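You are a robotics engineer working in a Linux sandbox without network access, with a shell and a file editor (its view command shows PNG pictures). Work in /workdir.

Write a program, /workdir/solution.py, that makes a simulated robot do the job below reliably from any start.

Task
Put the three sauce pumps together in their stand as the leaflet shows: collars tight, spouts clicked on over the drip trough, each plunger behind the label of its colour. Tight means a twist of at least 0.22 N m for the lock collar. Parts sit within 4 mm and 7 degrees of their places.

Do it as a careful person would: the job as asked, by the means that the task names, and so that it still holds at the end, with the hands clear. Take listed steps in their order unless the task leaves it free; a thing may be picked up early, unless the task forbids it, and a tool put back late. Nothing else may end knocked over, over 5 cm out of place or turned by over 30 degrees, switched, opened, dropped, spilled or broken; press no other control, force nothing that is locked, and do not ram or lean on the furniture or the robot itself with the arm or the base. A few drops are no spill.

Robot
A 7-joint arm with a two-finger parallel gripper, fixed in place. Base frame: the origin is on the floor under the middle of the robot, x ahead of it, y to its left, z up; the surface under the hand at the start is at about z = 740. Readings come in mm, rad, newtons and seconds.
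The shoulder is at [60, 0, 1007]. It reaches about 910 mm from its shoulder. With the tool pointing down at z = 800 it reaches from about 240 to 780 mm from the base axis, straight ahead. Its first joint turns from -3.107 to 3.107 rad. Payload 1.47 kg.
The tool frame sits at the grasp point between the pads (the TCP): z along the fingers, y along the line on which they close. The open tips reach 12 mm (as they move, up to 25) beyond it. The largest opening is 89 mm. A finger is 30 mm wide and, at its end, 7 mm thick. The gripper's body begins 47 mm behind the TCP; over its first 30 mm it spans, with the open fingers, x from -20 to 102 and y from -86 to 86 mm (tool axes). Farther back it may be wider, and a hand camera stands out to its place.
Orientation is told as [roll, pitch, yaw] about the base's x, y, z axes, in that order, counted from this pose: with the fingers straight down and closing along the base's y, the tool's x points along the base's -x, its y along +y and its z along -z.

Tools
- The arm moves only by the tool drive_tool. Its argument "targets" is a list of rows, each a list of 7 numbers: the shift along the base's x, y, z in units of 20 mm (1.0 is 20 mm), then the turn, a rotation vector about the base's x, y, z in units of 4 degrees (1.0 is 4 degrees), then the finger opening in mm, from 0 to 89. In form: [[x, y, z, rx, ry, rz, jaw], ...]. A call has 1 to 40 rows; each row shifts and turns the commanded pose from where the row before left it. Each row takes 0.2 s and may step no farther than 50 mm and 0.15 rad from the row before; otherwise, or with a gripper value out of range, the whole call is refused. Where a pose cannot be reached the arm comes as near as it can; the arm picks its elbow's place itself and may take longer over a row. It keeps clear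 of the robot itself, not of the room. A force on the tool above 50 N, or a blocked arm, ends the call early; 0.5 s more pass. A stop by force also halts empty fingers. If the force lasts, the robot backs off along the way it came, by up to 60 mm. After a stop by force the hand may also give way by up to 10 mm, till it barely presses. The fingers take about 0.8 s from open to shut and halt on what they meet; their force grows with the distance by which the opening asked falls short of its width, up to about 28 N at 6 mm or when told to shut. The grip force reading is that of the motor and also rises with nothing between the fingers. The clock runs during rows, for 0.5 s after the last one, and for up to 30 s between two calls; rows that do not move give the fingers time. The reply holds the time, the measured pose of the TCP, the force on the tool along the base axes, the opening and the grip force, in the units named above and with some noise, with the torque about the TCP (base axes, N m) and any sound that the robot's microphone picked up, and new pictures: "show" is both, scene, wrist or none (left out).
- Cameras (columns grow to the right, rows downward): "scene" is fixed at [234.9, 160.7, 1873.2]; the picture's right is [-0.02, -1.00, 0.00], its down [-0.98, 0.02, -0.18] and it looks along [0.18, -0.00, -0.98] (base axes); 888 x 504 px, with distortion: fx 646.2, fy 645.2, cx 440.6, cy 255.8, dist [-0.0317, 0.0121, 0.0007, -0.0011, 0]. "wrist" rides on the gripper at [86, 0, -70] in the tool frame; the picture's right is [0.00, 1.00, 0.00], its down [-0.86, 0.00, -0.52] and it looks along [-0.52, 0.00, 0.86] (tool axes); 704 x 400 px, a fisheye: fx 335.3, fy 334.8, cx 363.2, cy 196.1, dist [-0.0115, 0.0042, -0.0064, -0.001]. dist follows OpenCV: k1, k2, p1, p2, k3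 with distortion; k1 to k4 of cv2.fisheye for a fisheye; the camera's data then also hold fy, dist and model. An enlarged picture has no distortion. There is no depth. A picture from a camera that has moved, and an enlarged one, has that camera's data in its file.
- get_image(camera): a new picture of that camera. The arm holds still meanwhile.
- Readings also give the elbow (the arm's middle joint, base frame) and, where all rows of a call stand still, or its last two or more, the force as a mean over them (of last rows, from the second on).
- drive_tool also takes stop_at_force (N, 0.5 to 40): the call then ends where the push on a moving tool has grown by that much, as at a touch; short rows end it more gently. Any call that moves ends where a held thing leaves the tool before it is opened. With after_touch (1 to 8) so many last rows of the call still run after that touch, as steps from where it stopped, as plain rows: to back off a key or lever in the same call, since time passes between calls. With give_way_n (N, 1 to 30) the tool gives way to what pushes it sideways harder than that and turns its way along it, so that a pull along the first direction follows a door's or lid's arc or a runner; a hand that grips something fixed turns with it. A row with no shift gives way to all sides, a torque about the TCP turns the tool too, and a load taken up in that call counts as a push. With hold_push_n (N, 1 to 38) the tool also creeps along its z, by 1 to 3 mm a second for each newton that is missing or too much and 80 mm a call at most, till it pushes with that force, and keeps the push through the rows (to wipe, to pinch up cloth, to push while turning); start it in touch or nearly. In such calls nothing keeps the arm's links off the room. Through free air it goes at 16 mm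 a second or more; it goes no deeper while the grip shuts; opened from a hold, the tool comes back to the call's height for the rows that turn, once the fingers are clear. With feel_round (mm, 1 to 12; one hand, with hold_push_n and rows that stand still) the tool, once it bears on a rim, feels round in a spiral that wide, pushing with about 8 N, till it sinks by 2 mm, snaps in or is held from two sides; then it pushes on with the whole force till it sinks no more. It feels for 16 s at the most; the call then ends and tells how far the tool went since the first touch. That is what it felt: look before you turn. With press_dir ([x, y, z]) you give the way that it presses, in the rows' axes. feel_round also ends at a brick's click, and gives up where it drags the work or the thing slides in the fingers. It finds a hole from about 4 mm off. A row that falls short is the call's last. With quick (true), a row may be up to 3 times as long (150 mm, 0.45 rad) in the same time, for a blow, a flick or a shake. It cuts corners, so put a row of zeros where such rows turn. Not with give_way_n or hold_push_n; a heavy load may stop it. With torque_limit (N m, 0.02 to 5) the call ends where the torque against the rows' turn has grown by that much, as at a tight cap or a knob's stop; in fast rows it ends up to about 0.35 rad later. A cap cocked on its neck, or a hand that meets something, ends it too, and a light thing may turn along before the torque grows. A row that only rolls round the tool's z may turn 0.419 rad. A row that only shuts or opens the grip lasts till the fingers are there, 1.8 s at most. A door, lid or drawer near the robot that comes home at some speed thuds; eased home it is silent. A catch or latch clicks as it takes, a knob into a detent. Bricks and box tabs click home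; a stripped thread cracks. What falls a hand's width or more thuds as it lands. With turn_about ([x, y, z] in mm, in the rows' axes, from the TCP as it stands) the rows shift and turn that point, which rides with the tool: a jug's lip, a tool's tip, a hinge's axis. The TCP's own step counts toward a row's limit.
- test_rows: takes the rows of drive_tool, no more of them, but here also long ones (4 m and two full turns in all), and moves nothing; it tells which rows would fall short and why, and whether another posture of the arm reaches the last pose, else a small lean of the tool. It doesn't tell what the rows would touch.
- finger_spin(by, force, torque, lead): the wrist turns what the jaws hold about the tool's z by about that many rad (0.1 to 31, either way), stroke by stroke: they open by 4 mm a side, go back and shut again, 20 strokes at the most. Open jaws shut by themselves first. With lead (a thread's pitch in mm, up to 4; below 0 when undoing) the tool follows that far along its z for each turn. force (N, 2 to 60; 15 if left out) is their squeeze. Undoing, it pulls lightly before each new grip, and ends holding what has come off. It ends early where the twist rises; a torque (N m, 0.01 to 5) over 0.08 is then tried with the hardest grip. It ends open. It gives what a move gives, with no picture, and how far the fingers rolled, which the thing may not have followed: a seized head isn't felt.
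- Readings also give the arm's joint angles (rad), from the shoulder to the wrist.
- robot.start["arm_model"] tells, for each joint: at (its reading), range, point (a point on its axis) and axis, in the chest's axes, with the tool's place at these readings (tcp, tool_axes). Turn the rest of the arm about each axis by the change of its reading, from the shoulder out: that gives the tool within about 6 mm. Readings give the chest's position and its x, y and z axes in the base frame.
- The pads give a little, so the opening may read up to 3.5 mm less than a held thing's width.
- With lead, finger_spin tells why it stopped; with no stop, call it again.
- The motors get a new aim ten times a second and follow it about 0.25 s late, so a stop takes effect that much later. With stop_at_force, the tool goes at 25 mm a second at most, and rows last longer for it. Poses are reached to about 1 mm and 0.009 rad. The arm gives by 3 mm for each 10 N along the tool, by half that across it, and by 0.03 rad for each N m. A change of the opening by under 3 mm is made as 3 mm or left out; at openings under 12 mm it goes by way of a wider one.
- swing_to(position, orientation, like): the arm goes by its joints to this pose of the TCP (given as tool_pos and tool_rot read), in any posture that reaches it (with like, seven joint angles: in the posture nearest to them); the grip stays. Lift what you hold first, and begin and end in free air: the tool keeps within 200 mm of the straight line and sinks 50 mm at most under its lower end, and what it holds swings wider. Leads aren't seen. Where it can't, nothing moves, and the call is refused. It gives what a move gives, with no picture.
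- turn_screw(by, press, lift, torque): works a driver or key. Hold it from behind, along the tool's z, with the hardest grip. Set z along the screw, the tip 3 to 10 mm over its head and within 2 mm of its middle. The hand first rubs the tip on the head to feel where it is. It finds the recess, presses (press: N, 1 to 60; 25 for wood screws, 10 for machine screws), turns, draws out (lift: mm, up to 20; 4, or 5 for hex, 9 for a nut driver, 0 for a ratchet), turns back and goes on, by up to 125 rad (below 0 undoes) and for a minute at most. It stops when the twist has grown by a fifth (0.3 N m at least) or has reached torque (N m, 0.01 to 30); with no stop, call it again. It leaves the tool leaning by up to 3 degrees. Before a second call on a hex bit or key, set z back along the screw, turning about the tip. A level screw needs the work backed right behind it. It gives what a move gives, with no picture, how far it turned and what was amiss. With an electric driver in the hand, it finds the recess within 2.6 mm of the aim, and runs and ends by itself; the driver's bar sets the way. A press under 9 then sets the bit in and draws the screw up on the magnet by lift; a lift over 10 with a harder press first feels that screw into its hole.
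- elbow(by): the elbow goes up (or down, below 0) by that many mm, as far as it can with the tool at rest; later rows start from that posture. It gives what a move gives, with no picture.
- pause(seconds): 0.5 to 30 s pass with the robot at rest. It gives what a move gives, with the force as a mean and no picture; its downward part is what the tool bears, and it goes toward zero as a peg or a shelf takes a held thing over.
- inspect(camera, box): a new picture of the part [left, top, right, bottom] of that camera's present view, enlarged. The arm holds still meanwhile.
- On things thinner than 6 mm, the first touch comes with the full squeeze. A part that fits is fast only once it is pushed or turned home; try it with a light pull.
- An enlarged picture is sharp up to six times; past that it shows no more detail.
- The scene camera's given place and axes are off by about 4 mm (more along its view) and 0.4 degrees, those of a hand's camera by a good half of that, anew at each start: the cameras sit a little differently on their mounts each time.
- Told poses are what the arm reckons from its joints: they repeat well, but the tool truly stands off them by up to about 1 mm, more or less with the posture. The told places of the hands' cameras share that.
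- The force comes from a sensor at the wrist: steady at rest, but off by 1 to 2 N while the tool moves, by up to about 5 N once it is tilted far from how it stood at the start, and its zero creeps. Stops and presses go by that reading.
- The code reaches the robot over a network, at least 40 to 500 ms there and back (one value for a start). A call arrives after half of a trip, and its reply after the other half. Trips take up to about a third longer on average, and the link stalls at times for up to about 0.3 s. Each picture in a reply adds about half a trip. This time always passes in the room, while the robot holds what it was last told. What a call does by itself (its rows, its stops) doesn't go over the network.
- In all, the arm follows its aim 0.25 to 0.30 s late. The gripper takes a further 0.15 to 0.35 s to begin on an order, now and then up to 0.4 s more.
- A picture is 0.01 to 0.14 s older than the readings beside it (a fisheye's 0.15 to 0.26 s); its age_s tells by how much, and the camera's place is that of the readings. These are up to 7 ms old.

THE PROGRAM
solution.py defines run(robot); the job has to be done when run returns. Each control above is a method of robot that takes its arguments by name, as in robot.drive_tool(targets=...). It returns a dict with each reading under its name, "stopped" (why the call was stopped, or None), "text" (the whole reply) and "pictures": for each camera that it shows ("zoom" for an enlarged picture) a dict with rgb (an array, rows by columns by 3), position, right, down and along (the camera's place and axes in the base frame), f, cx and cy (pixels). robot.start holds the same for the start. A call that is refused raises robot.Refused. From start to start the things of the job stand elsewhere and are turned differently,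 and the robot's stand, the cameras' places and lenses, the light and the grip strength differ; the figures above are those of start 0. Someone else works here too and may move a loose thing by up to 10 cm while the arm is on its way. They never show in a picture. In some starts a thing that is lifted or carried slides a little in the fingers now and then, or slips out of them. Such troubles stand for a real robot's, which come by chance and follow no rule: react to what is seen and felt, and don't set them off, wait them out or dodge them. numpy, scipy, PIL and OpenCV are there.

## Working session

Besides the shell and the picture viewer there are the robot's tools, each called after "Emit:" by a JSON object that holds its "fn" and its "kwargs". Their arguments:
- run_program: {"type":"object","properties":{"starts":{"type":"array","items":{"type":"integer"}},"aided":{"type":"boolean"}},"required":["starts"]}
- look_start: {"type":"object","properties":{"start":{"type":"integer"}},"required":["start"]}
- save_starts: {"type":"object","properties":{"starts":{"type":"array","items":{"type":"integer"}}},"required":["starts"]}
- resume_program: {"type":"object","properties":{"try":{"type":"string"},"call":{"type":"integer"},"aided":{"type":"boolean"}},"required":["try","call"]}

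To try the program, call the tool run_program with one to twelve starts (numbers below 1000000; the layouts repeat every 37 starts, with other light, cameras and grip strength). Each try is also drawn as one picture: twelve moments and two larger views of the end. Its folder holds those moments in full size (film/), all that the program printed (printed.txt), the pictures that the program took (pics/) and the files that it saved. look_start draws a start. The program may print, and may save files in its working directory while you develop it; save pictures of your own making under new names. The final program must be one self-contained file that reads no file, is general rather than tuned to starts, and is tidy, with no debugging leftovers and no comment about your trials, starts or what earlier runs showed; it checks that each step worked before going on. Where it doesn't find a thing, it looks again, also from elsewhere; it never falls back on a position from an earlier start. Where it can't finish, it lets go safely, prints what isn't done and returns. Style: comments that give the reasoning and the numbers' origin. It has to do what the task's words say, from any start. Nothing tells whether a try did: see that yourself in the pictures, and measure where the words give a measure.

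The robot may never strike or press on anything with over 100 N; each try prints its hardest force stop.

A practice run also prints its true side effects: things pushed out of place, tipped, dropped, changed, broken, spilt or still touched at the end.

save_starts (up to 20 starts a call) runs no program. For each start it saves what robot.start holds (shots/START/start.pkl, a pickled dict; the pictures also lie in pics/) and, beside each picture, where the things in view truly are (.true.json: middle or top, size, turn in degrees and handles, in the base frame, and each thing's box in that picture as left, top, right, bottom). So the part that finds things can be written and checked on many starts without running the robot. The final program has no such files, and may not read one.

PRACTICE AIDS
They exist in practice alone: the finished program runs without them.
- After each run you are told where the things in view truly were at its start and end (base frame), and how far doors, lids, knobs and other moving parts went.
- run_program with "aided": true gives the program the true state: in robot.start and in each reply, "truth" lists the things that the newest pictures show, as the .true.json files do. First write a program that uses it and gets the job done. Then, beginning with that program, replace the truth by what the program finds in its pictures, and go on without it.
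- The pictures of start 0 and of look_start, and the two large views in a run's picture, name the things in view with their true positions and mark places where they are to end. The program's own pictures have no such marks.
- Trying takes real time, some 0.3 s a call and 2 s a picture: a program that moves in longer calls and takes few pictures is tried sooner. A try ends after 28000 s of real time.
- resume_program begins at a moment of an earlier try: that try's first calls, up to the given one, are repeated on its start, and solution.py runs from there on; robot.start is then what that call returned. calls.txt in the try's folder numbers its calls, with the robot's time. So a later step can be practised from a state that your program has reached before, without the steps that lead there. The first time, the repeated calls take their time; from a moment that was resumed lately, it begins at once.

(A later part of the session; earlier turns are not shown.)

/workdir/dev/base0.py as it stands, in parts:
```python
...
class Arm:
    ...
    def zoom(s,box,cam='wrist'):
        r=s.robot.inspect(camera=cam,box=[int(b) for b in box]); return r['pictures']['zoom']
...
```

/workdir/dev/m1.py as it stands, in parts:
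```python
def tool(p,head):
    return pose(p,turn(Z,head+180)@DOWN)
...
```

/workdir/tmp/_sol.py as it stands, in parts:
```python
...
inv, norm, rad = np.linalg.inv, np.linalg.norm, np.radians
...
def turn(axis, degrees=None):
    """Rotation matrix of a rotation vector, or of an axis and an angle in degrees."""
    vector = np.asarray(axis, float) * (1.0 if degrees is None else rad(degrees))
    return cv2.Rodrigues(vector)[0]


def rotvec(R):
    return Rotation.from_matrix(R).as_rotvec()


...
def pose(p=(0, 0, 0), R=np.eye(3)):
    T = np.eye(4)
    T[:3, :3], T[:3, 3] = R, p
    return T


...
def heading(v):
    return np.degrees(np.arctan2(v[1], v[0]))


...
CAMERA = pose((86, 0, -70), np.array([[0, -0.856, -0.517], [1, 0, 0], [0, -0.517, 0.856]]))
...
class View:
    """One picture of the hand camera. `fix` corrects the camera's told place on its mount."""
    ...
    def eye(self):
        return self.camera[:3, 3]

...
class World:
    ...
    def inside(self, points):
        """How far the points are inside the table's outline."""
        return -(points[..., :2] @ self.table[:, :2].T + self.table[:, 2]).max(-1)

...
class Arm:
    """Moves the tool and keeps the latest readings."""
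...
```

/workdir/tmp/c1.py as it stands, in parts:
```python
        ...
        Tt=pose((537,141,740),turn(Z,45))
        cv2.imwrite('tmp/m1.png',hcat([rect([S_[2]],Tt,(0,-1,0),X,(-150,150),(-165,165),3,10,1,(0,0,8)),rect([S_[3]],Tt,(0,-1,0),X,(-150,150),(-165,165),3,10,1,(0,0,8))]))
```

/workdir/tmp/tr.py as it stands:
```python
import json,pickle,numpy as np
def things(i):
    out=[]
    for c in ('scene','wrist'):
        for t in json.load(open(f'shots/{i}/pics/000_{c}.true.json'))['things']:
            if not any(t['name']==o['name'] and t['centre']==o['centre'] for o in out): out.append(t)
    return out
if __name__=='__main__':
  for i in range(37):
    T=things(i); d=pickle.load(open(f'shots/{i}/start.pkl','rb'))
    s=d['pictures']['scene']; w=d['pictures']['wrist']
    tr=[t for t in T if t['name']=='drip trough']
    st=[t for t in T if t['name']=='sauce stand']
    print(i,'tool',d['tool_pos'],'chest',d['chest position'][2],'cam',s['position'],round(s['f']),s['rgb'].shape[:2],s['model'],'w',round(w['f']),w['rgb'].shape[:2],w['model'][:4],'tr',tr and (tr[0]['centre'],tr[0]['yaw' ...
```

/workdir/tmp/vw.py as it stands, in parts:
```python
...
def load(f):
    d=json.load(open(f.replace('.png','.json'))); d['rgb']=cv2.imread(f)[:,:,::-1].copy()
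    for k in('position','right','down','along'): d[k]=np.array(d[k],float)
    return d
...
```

View /workdir/start0/pics/000_scene.png

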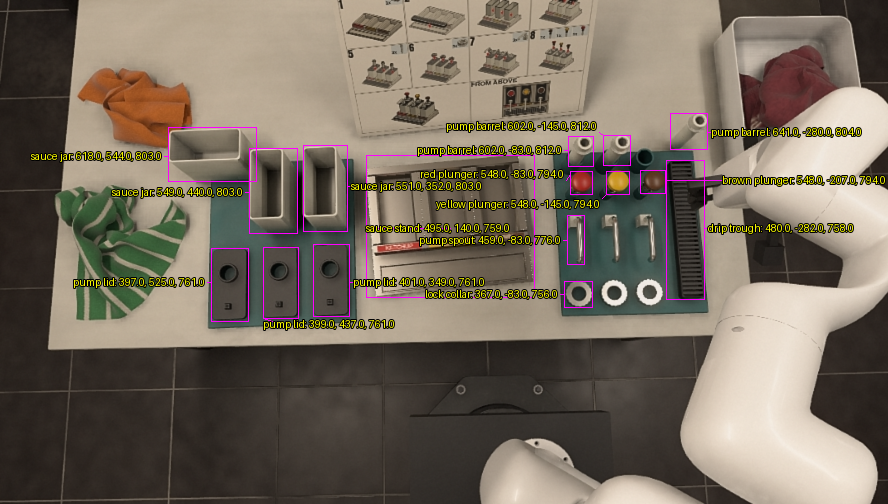

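View /workdir/tmp/w_012_start19.png

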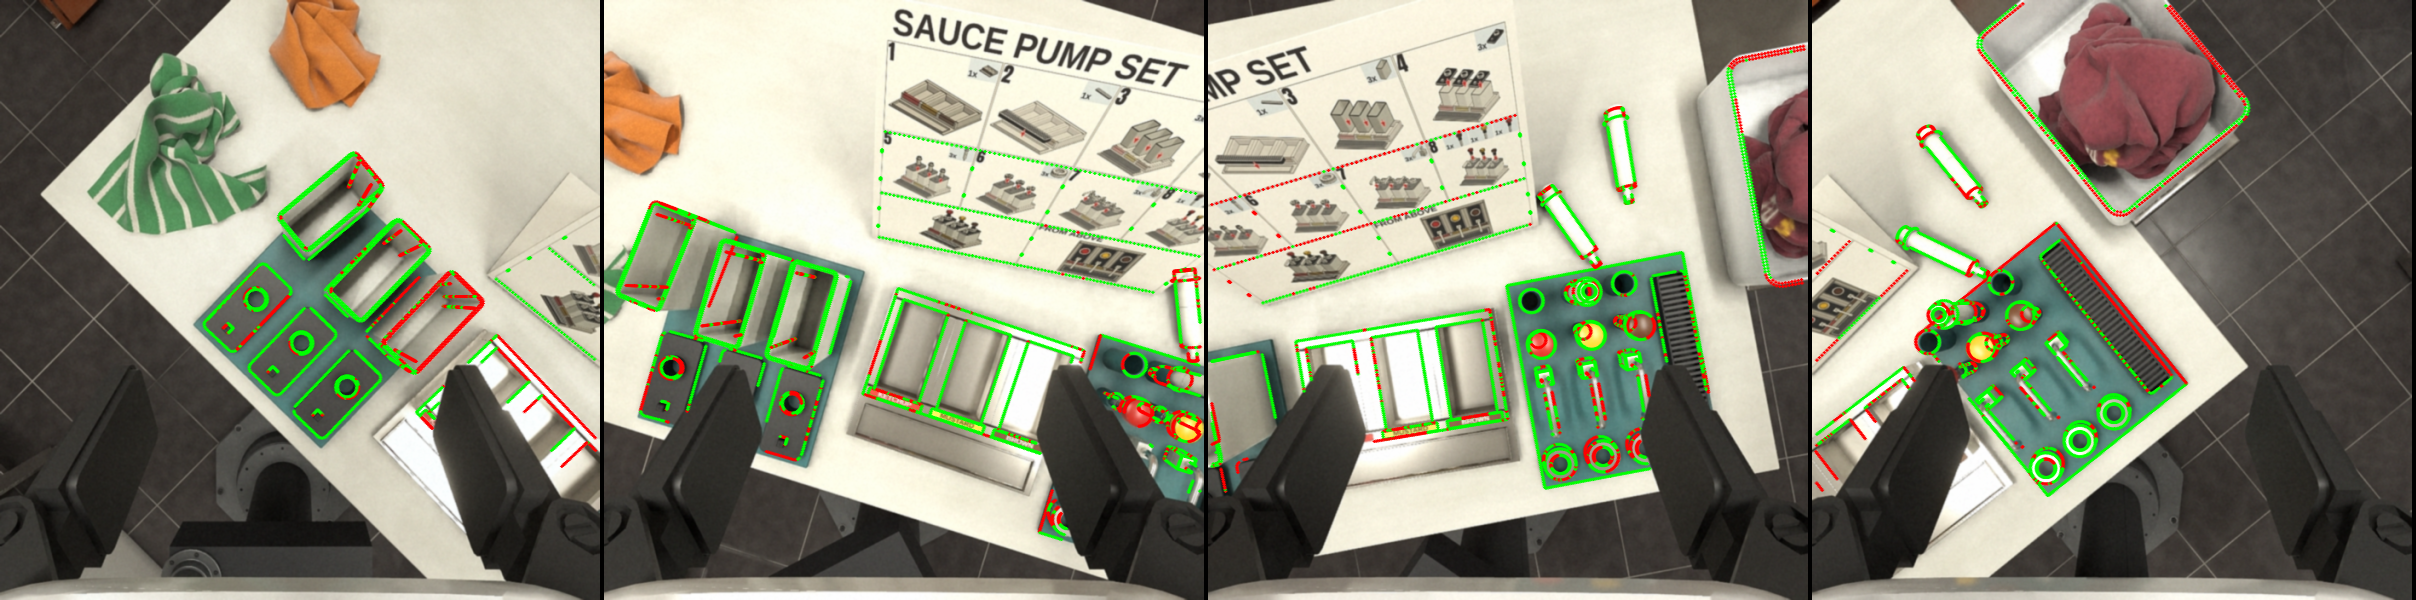

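```bash
cd /workdir; cat tmp/mont.py; cat tmp/vw.py; cat runs/011_start46/printed.txt | cut -c1-220 | head -90
```

```text
import sys,cv2,numpy as np
def mont(files,out,cols=3,w=600,labels=None):
    ims=[]
    for i,f in enumerate(files):
        im=cv2.imread(f) if isinstance(f,str) else f
        h=int(im.shape[0]*w/im.shape[1]); im=cv2.resize(im,(w,h),interpolation=cv2.INTER_AREA if w<im.shape[1] else cv2.INTER_CUBIC)
        if labels: cv2.putText(im,str(labels[i]),(5,20),0,0.7,(0,255,255),2)
        ims.append(im)
    H=max(i.shape[0] for i in ims)
    rows=(len(ims)+cols-1)//cols
    M=np.zeros((rows*H,cols*w,3),np.uint8)
    for i,im in enumerate(ims):
        M[(i//cols)*H:(i//cols)*H+im.shape[0],(i%cols)*w:(i%cols+1)*w]=im
    cv2.imwrite(out,M)
if __name__=='__main__':
    mont(sys.argv[4:],sys.argv[1],int(sys.argv[2]),int(sys.argv[3]),labels=[f.split('/')[-1][:12] for f in sys.argv[4:]])
import json,cv2,numpy as np
def load(f):
    d=json.load(open(f.replace('.png','.json'))); d['rgb']=cv2.imread(f)[:,:,::-1].copy()
    for k in('position','right','down','along'): d[k]=np.array(d[k],float)
    return d
def proj(c,P):
    P=np.asarray(P,float)-c['position']; x,y,z=P@c['right'],P@c['down'],P@c['along']
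    m=c.get('model')
    if m=='fisheye':
        r=np.hypot(x,y)+1e-9; t=np.arctan2(r,z); k=c['dist']; td=t*(1+k[0]*t**2+k[1]*t**4+k[2]*t**6+k[3]*t**8)
        a,b=x/r*td,y/r*td
    else:
        a,b=x/z,y/z
        if m=='radial':
            k1,k2,p1,p2,k3=c['dist']; r2=a*a+b*b; g=1+k1*r2+k2*r2*r2+k3*r2**3
            a,b=a*g+2*p1*a*b+p2*(r2+2*a*a),b*g+p1*(r2+2*b*b)+2*p2*a*b
    return np.stack([c['f']*a+c['cx'],c.get('fy',c['f'])*b+c['cy']],-1)
def rect(c,o,u,v,ur,vr,s,tick=10,gamma=1,grid=True):
    us=np.arange(ur[0],ur[1],1/s); vs=np.arange(vr[1],vr[0],-1/s)
    P=np.array(o,float)+us[None,:,None]*np.array(u,float)+vs[:,None,None]*np.array(v,float)
    q=proj(c,P).astype(np.float32)
    im=cv2.remap(c['rgb'][:,:,::-1],q[...,0],q[...,1],cv2.INTER_CUBIC)
    im=(255*(im/255.)**gamma).astype(np.uint8)
    if grid:
        ov=im.copy()
        for t in range(int(np.ceil(ur[0]/tick))*tick,int(ur[1])+1,tick):
            x=int(round((t-ur[0])*s)); cv2.line(ov,(x,0),(x,im.shape[0]),(0,255,255),1)
        for t in range(int(np.ceil(vr[0]/tick))*tick,int(vr[1])+1,tick):
            y=int(round((vr[1]-t)*s)); cv2.line(ov,(0,y),(im.shape[1],y),(0,255,255),1)
        im=cv2.addWeighted(im,.65,ov,.35,0)
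        for t in range(int(np.ceil(ur[0]/tick))*tick,int(ur[1])+1,tick):
            cv2.putText(im,str(t),(int((t-ur[0])*s)+1,12),0,.38,(0,0,255),1)
        for t in range(int(np.ceil(vr[0]/tick))*tick,int(vr[1])+1,tick):
            cv2.putText(im,str(t),(0,int((vr[1]-t)*s)-2),0,.38,(0,0,255),1)
    return im
def hcat(ims):
    H=max(i.shape[0] for i in ims)
    return np.hstack([np.pad(i,((0,H-i.shape[0]),(0,4),(0,0))) for i in ims])
def vcat(ims):
    W=max(i.shape[1] for i in ims)
    return np.vstack([np.pad(i,((0,4),(0,W-i.shape[1]),(0,0))) for i in ims])
jar at p [504.7 285.3 850.5] w 78.0 F [-0.1  0.1 -0.2] |  []
jar grip p [504.7 285.1 850.6] w 56.0 F [-0.1  0.   0. ] |  []
jar lifted p [505.3 285.3 875.4] w 56.0 F [ 0.   0.  -1.5] |  []
jar hover p [475.1  65.7 891.8] w 56.0 F [ 0.   0.  -1.2] |  []
jar down p [475.2  65.7 853.9] w 56.0 F [0.  0.3 0.3] | stopped in row 2: the force on the tool changed by as much a []
jar open p [475.2  65.7 854. ] w 70.4 F [0.  0.1 0. ] |  []
lid at p [355.3 285.1 776.9] w 82.4 F [0.  0.1 0. ] |  []
lid grip p [355.3 285.1 777.1] w 60.0 F [0.  0.1 0. ] |  []
lid lifted p [355.2 285.4 802.1] w 60.0 F [ 0.   0.  -0.8] |  []
lid hover p [475.2  64.1 897.7] w 60.0 F [ 0.1  0.1 -0.8] |  []
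lid down p [474.5  64.8 880.1] w 60.0 F [0.3 0.1 0.6] | stopped in row 1: the force on the tool changed by as much a []
lid open p [475.   64.5 880.2] w 73.6 F [0.  0.1 0. ] |  []
barrel at p [ 552.2 -232.4  891.5] w 45.6 F [ 0.2  0.  -0.2] |  []
barrel grip p [ 552.1 -232.4  891.6] w 24.0 F [ 0.2  0.1 -0.2] |  []
barrel lifted p [ 552.1 -232.8  916.4] w 24.0 F [ 0.2  0.  -0.6] |  []
barrel hover p [ 492.7   64.4 1029.2] w 24.0 F [ 0.1  0.1 -0.5] |  []
barrel down p [493.1  65.1 909.3] w 24.0 F [-0.1  0.3  0.7] | stopped in row 4: the force on the tool changed by as much a []
barrel open p [492.8  64.4 909. ] w 38.0 F [0.2 0.2 0. ] |  []
collar at p [ 316.5 -294.7  774.4] w 68.0 F [0.  0.1 0. ] |  []
collar grip p [ 316.4 -295.1  774.6] w 45.6 F [0.4 0.3 0. ] |  []
collar lifted p [ 316.2 -295.1  799.5] w 45.6 F [ 0.   0.1 -0.8] |  []
collar hover p [493.1  65.5 927.5] w 45.6 F [ 0.2  0.2 -0.9] |  []
collar down p [493.9  65.9 902.8] w 45.6 F [0.1 0.2 0. ] | stopped in row 1: the force on the tool changed by as much a []
spin p [493.1  65.9 898.3] w 68.0 F [ 0.1  0.4 -0.1] |  []
t: 166.7
tool_pos: [493.1, 65.9, 898.3]
tool_rot: [-0.019, -0.012, -2.573]
force: [0.1, 0.4, -0.1]
mean force: [0.11, 0.37, -0.13]
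wrist_torque: [-0.05, 0.0, 0.01]
grip_width: 68.0
gripper_force: 0.0
joint angles: [-0.005, -0.005, 0.152, 2.251, 0.017, 0.915, -0.435]
elbow: [111.2, 8.1, 1299.9]
chest position: [0.0, 0.0, 1007.0]
chest axes: [[1.0, 0.0, 0.0], [0.0, 1.0, 0.0], [0.0, 0.0, 1.0]]
fingers rolled: 12.008
strokes: 6
spin p [493.4  65.  898.7] w 68.8 F [0.1 0.2 0. ] | the twist at the wrist rose to the torque asked for []
t: 181.9
tool_pos: [493.4, 65.0, 898.7]
tool_rot: [-0.012, -0.011, -2.491]
force: [0.1, 0.2, 0.0]
mean force: [0.0, 0.15, -0.05]
wrist_torque: [-0.05, 0.0, 0.0]
grip_width: 68.8
gripper_force: 0.2
joint angles: [0.003, -0.009, 0.143, 2.255, 0.009, 0.909, -0.511]
elbow: [110.1, 8.0, 1299.9]
chest position: [0.0, 0.0, 1007.0]
chest axes: [[1.0, 0.0, 0.0], [0.0, 1.0, 0.0], [0.0, 0.0, 1.0]]
fingers rolled: 0.82
strokes: 2
stopped: the twist at the wrist rose to the torque asked for
spout at p [ 442.  -296.5  783.2] w 41.6 F [-3.   0.2  4.2] |  []
spout grip p [ 442.5 -295.6  783.4] w 20.0 F [-4.1  1.1  5.3] |  []
spout lifted p [ 443.2 -295.3  806.5] w 20.0 F [ 0.1  0.2 -0.4] |  []
spout hover p [434.8  64.7 915.8] w 20.0 F [ 0.1  0.3 -0.4] |  []
spout down p [434.2  65.  902.1] w 20.0 F [0.  0.6 1. ] | stopped in row 1: the force on the tool changed by as much a []
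push p [434.6  65.1 902.1] w 20.0 F [-0.1  0.4  1.2] | stopped in row 1: the force on the tool changed by as much a []
 allow a turn about the tool's z of: [2.967, -3.316]
chest position: [0.0, 0.0, 1007.0]
chest axes: [[1.0, 0.0, 0.0], [0.0, 1.0, 0.0], [0.0, 0.0, 1.0]]
stopped in row 1: the force on the tool changed by as much as was asked; the commanded pose now lies on the row's line, as far along as the tool got
push p [434.4  65.  901.1] w 20.0 F [-0.8  0.2 -0.3] | stopped in row 1: the force on the tool changed by as much a ['heard: snap']
n about the tool's z of: [2.967, -3.316]
chest position: [0.0, 0.0, 1007.0]
chest axes: [[1.0, 0.0, 0.0], [0.0, 1.0, 0.0], [0.0, 0.0, 1.0]]
heard: snap
stopped in row 1: the force on the tool changed by as much as was asked; the commanded pose now lies on the row's line, as far along as the tool got
push p [434.5  65.2 900.7] w 20.0 F [-0.6  0.2  0.3] | stopped in row 1: the force on the tool changed by as much a []
 allow a turn about the tool's z of: [2.967, -3.316]
chest position: [0.0, 0.0, 1007.0]
chest axes: [[1.0, 0.0, 0.0], [0.0, 1.0, 0.0], [0.0, 0.0, 1.0]]
stopped in row 1: the force on the tool changed by as much as was asked; the commanded pose now lies on the row's line, as far along as the tool got
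spout open p [434.6  65.1 900.7] w 34.0 F [ 0.1  0.3 -0.2] |  []
plunger at p [ 498.1 -232.8  850.8] w 55.2 F [ 0.2  0.2 -0.2] |  []
plunger grip p [ 498.1 -232.9  851. ] w 34.0 F [0.2 0.3 0.2] |  []
plunger lifted p [ 498.9 -233.   875.7] w 34.0 F [ 0.1  0.3 -0.6] |  []
plunger hover p [ 493.2   64.7 1001.8] w 34.0 F [ 0.1  0.4 -0.5] |  []
plunger down p [493.8  64.8 947.7] w 34.0 F [-0.1  0.5  0.2] | stopped in row 2: the force on the tool changed by as much a []
push p [494.1  64.7 947.7] w 34.0 F [0.1 0.3 0.2] | stopped in row 1: the force on the tool changed by as much a []
 allow a turn about the tool's z of: [2.967, -3.142]
chest position: [0.0, 0.0, 1007.0]
chest axes: [[1.0, 0.0, 0.0], [0.0, 1.0, 0.0], [0.0, 0.0, 1.0]]
stopped in row 1: the force on the tool changed by as much as was asked; the commanded pose now lies on the row's line, as far along as the tool got
push p [493.9  64.8 947.7] w 34.0 F [0.2 0.4 0.2] | stopped in row 1: the force on the tool changed by as much a []
 allow a turn about the tool's z of: [2.967, -3.142]
chest position: [0.0, 0.0, 1007.0]
chest axes: [[1.0, 0.0, 0.0], [0.0, 1.0, 0.0], [0.0, 0.0, 1.0]]
```

```bash
cd /workdir; cat > tmp/a.py <<'E'
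from lib import *
fs=sorted(glob.glob('runs/011_start46/pics/*zoom.png'))
ims=[]
for f in fs:
    im=cv2.resize(cv2.imread(f),(330,330),interpolation=cv2.INTER_AREA); cv2.putText(im,os.path.basename(f)[:3],(4,20),0,.7,(0,0,255),2); ims.append(im)
while len(ims)%6: ims.append(ims[0]*0)
cv2.imwrite('tmp/m1.png',np.vstack([np.hstack(ims[i:i+6]) for i in range(0,len(ims),6)]))
E
python3 tmp/a.py
```

```text
(no output)
```

View /workdir/tmp/m1.png

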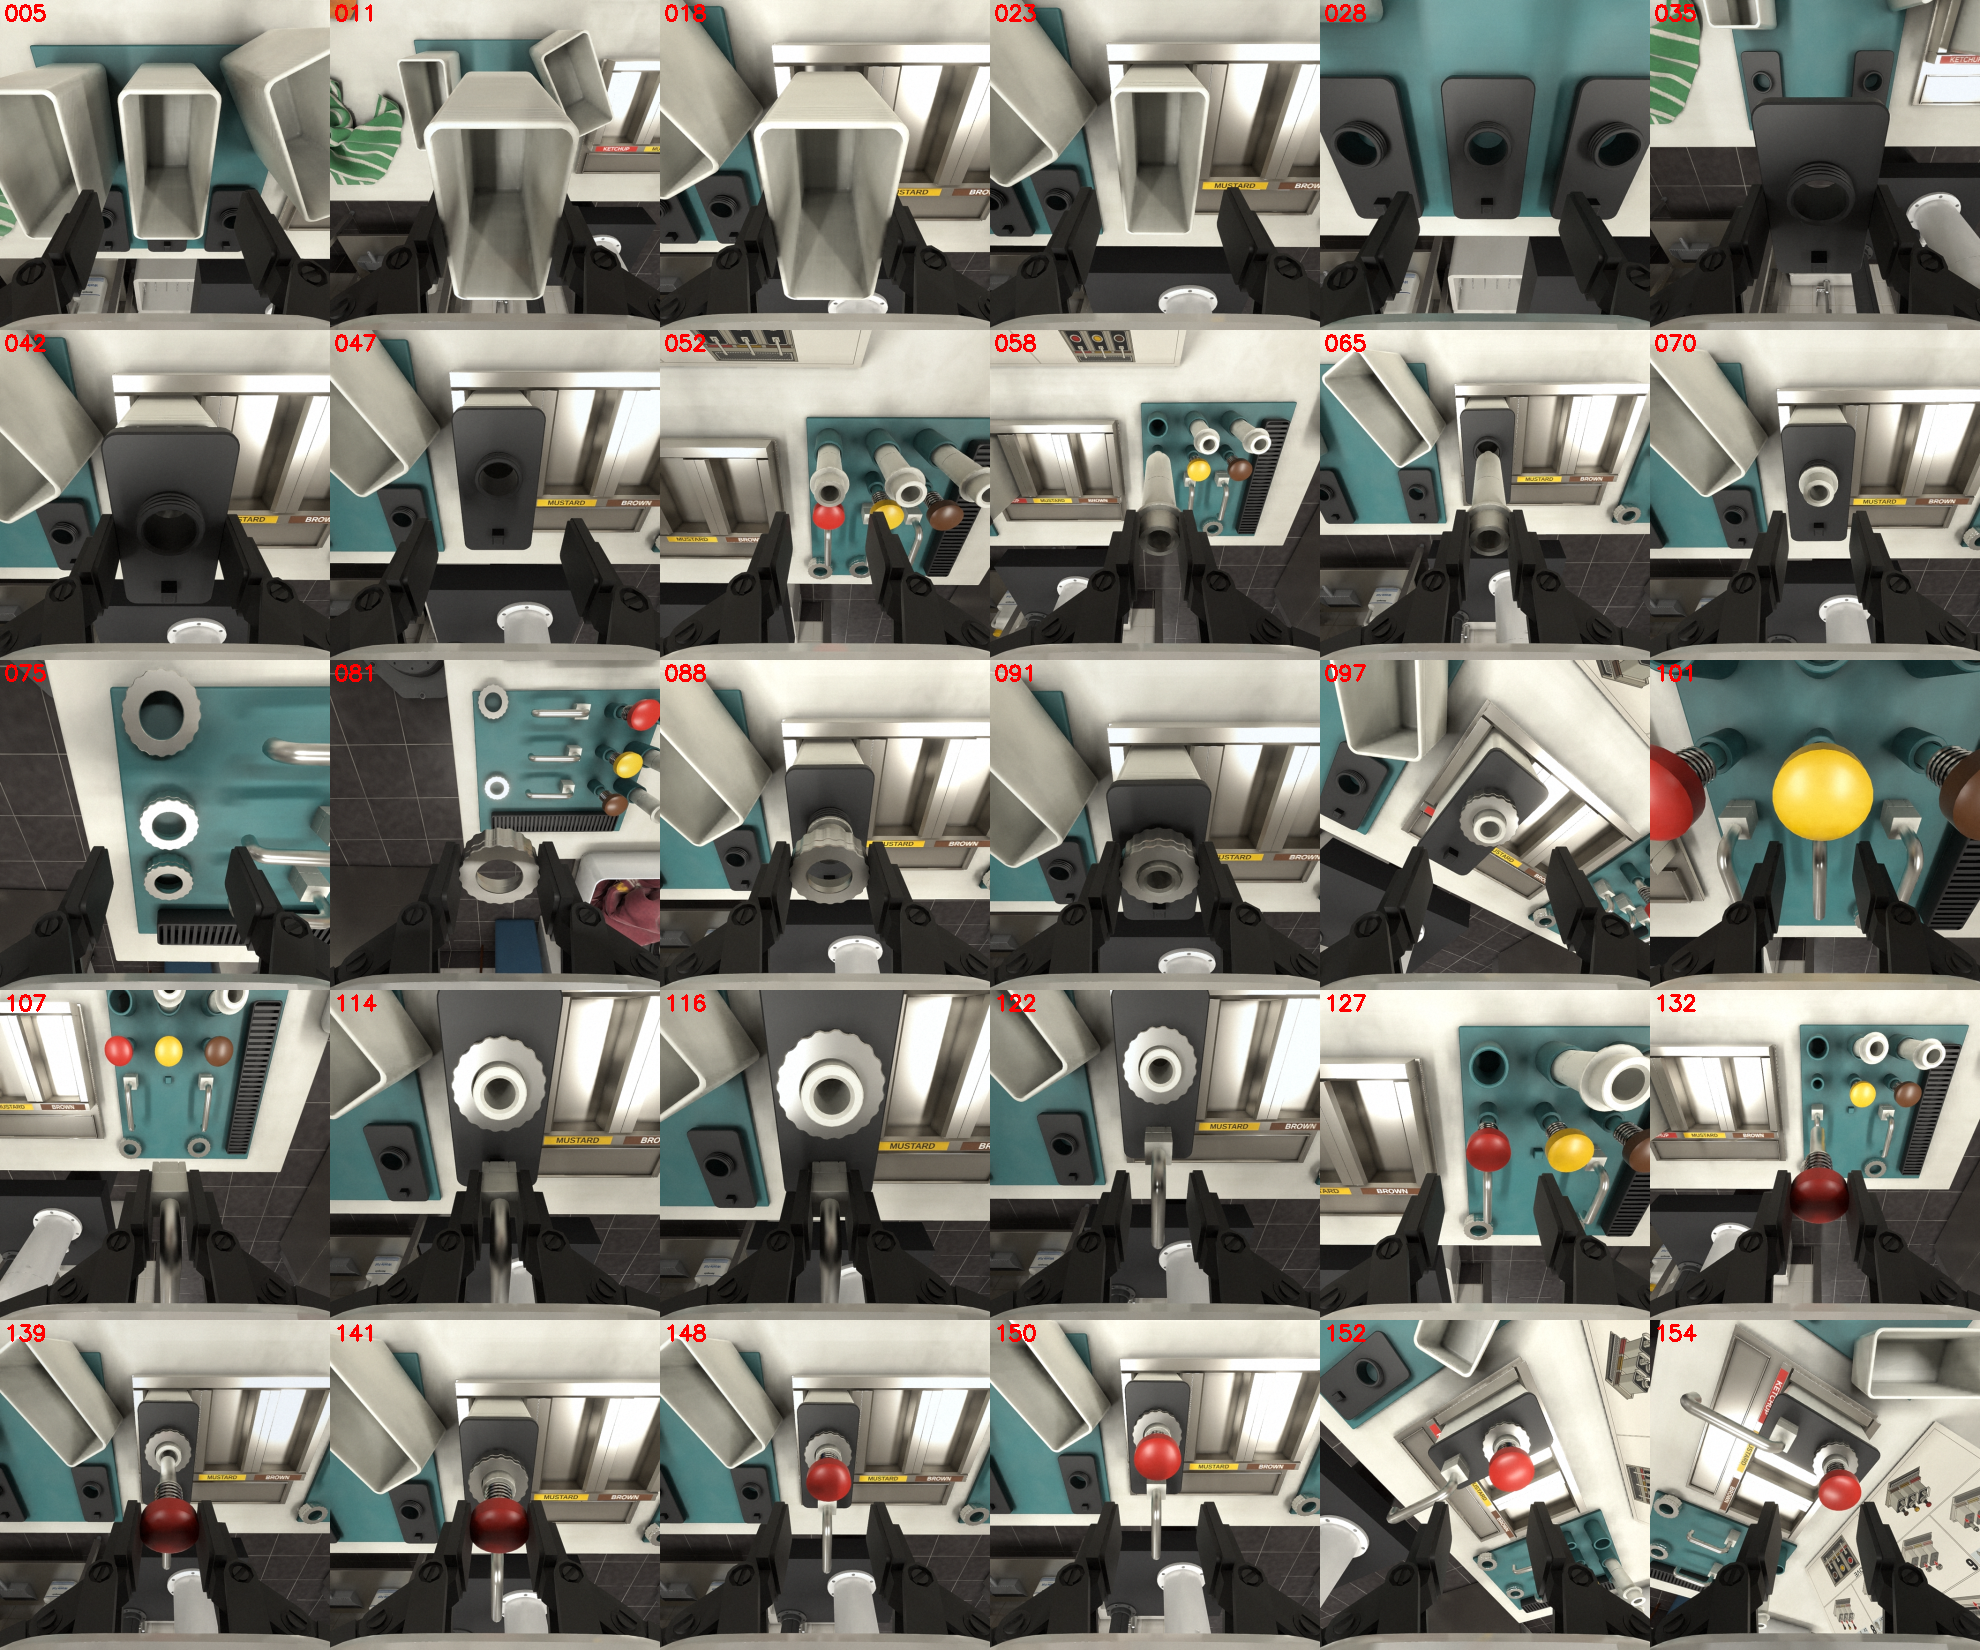

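```bash
cd /workdir; cat > tmp/a.py <<'E'
from lib import *
from tr import things
ms=[]
for i in range(37):
    d=pickle.load(open(f'shots/{i}/start.pkl','rb'))
    class R: start=d
    a=Arm(R)
    w=View(d['pictures']['wrist'],np.eye(4)); m=inv(a.T)@w.told
    s=View(d['pictures']['scene'],np.eye(4))
    W=World([s])
    bs=np.arange(-112,113,14); P=np.array([a.chain.shoulder+turn(Z,b)@[520,0,0] for b in bs])
    ins=W.inside(P)
    th=things(i); tb=[heading(np.array(t['centre'])-a.chain.shoulder) for t in th if 'sauce' in t['name'] or 'pump' in t['name'] or 'plunger' in t['name'] or 'collar' in t['name'] or 'trough' in t['name']]
    print(i,m[:3,3].round(1),w.rgb.shape[:2],w.focal.round(),bs[ins>0][[0,-1]],'things %.0f %.0f'%(min(tb),max(tb)),len(tb))
print(a.chain.range.T, norm(a.chain.points[5]-a.chain.tool[:3,3]), a.chain.shoulder)
E
python3 tmp/a.py; cat runs/011_start46/pics/005_zoom.json; python3 - <<'E'
import json
print([ (t['name'],t['centre'],t.get('size'),t.get('yaw')) for t in json.load(open('/workdir/shots/0/pics/000_scene.true.json'))['things']])
E
```

```text
0 [ 84.9   0.8 -71.5] (400, 704) [335. 335.] [-84  70] things -34 57 16
1 [ 86.8   0.9 -71.3] (400, 704) [335. 335.] [-14 112] things 1 97 16
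2 [ 85.6  -1.7 -72. ] (400, 704) [335. 335.] [14 98] things 19 98 16
3 [ 86.6   1.  -71.6] (400, 704) [335. 335.] [-14  84] things 7 96 16
4 [ 84.5  -0.9 -71.8] (400, 704) [335. 335.] [  0 112] things 9 87 16
5 [ 84.6  -0.6 -71.6] (400, 704) [335. 335.] [-14  84] things 5 98 16
6 [ 84.1   0.5 -71.8] (400, 704) [335. 335.] [-14 112] things 3 94 16
7 [ 85.5  -1.3 -71.4] (400, 704) [335. 335.] [-84 112] things 3 98 16
8 [ 86.5  -1.5 -71.9] (400, 704) [335. 335.] [-70 112] things 6 88 16
9 [ 87.1  -0.1 -71.9] (400, 704) [335. 335.] [-112   70] things -49 52 16
10 [ 86.8  -0.  -71.5] (400, 704) [335. 335.] [-14 112] things 7 96 16
11 [ 84.3   0.9 -71.8] (400, 704) [335. 335.] [ 0 98] things 12 100 16
12 [ 86.6  -0.  -71.3] (400, 704) [335. 335.] [-42  84] things -37 62 16
13 [ 86.9   0.4 -71.7] (400, 704) [335. 335.] [-56  56] things -46 54 16
14 [ 87.   -0.9 -71.7] (400, 704) [335. 335.] [-14  98] things 2 94 16
15 [ 85.5   1.3 -71.6] (400, 704) [335. 335.] [-56 112] things 12 101 16
16 [ 85.6  -1.5 -71.8] (400, 704) [335. 335.] [-14 112] things 10 94 16
17 [ 84.9   0.9 -71.1] (400, 704) [335. 335.] [-56  56] things -46 54 16
18 [ 84.2  -0.6 -71.6] (400, 704) [335. 335.] [-42  70] things -34 57 16
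19 [ 87.2   0.6 -71.5] (400, 704) [335. 335.] [  0 112] things 7 98 16
20 [ 85.6   1.5 -71.7] (400, 704) [335. 335.] [-70 112] things 4 91 16
21 [ 85.9   1.3 -71.8] (400, 704) [335. 335.] [ 0 98] things 14 98 16
22 [ 86.3   1.4 -72.2] (400, 704) [335. 335.] [-70 112] things 7 98 16
23 [ 86.   -1.5 -71.6] (400, 704) [335. 335.] [ 0 98] things 10 94 16
24 [ 86.2  -1.1 -71.7] (400, 704) [335. 335.] [-28  98] things 6 91 16
25 [ 87.6   0.7 -70.9] (400, 704) [335. 335.] [-112   84] things -34 57 16
26 [ 87.   -0.7 -71.9] (400, 704) [335. 335.] [-42  56] things -34 57 16
27 [ 86.1  -1.1 -71.6] (400, 704) [335. 335.] [-84 112] things 6 90 16
28 [ 87.   -0.8 -72.1] (400, 704) [335. 335.] [-14  98] things 9 87 16
29 [ 86.4  -1.4 -72. ] (400, 704) [335. 335.] [ 0 98] things 13 90 16
30 [ 85.2   1.2 -71.4] (400, 704) [335. 335.] [-70 112] things 8 100 16
31 [ 84.6  -1.  -71.9] (400, 704) [335. 335.] [-56  70] things -42 58 16
32 [ 84.5   0.5 -71.8] (400, 704) [335. 335.] [-70 112] things 14 96 16
33 [ 84.3  -0.3 -72. ] (400, 704) [335. 335.] [-84 112] things 10 95 16
34 [ 86.4   1.  -71.4] (400, 704) [335. 335.] [ 0 98] things 7 96 16
35 [ 86.5   0.9 -71.4] (400, 704) [335. 335.] [-56  70] things -46 55 16
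36 [ 84.5   0.3 -71.5] (400, 704) [335. 335.] [-14 112] things 3 94 16
[[-3.05 -2.02 -3.05 -0.05 -3.05 -1.66 -3.05]
 [ 3.05  2.06  3.05  3.16  3.05  3.11  3.05]] 258.23533885006907 [  60.1     0.11 1007.  ]
{"position": [591.2, 284.9, 970.5], "right": [-0.0006, -1.0, 0.0002], "down": [-0.8572, 0.0006, 0.515], "along": [-0.515, 0.0002, -0.8572], "f": 448.6, "cx": 352.4, "cy": 342.3, "age_s": 0.205}[('sauce stand', [495.0, 140.0, 759.0], [280.0, 226.0, 38.0], -86.0), ('sauce jar', [618.0, 544.0, 803.0], [56.0, 120.0, 110.0], 1.0), ('sauce jar', [549.0, 440.0, 803.0], [56.0, 120.0, 110.0], -89.0), ('sauce jar', [551.0, 352.0, 803.0], [56.0, 120.0, 110.0], -89.0), ('pump lid', [399.0, 437.0, 761.0], [60.0, 124.0, 27.0], -89.0), ('pump lid', [397.0, 525.0, 761.0], [60.0, 124.0, 27.0], -89.0), ('pump barrel', [602.0, -83.0, 812.0], [32.0, 32.0, 129.0], -90.0), ('red plunger', [548.0, -83.0, 794.0], [34.0, 33.0, 93.0], -90.0), ('pump barrel', [602.0, -145.0, 812.0], [32.0, 32.0, 129.0], -90.0), ('yellow plunger', [548.0, -145.0, 794.0], [34.0, 33.0, 93.0], -90.0), ('pump lid', [401.0, 349.0, 761.0], [60.0, 124.0, 27.0], -89.0), ('pump barrel', [641.0, -280.0, 804.0], [32.0, 32.0, 129.0], -95.0), ('brown plunger', [548.0, -207.0, 794.0], [34.0, 33.0, 93.0], -90.0), ('drip trough', [480.0, -282.0, 758.0], [250.0, 40.0, 20.0], 0.0), ('lock collar', [367.0, -83.0, 756.0], [46.0, 46.0, 16.0], -90.0), ('pump spout', [459.0, -83.0, 776.0], [20.0, 89.0, 59.0], -90.0)]
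```

```bash
cd /workdir; cat > tmp/a.py <<'E'
from lib import *
for st in (1,3,4,16,19,22):
    d=pickle.load(open(f'shots/{st}/start.pkl','rb'))
    class R: start=d
    a=Arm(R)
    w=View(d['pictures']['wrist'],np.eye(4)); m=inv(a.T)@w.told
    fx=np.load(f'tmp/fix_012_start{st}.npy'); t=m@fx
    C=pose(CAMERA[:3,3],Rotation.from_matrix(CAMERA[:3,:3]).as_matrix())
    print(st,m[:3,3].round(1),np.degrees(rotvec(C[:3,:3].T@m[:3,:3])).round(2),'->',t[:3,3].round(1),np.degrees(rotvec(C[:3,:3].T@t[:3,:3])).round(2))
E
python3 tmp/a.py
```

```text
1 [ 86.8   0.9 -71.3] [ 0.02 -0.02  0.03] -> [ 87.6  -0.8 -70.8] [0.03 0.15 0.17]
3 [ 86.6   1.  -71.6] [-0.05  0.09  0.02] -> [ 87.2   0.6 -70.5] [-0.21  0.07  0.04]
4 [ 84.5  -0.9 -71.8] [0.08 0.02 0.05] -> [ 80.5   0.3 -66.4] [0.25 0.16 0.13]
16 [ 85.6  -1.5 -71.8] [0.1  0.02 0.01] -> [ 87.4  -3.4 -71.7] [-0.09  0.1   0.11]
19 [ 87.2   0.6 -71.5] [-0.01  0.04  0.03] -> [ 89.5   1.2 -73.6] [-0.03 -0.01 -0.03]
22 [ 86.3   1.4 -72.2] [ 0.08 -0.02 -0.04] -> [ 86.3   0.8 -68.7] [ 0.04  0.01 -0.02]
```

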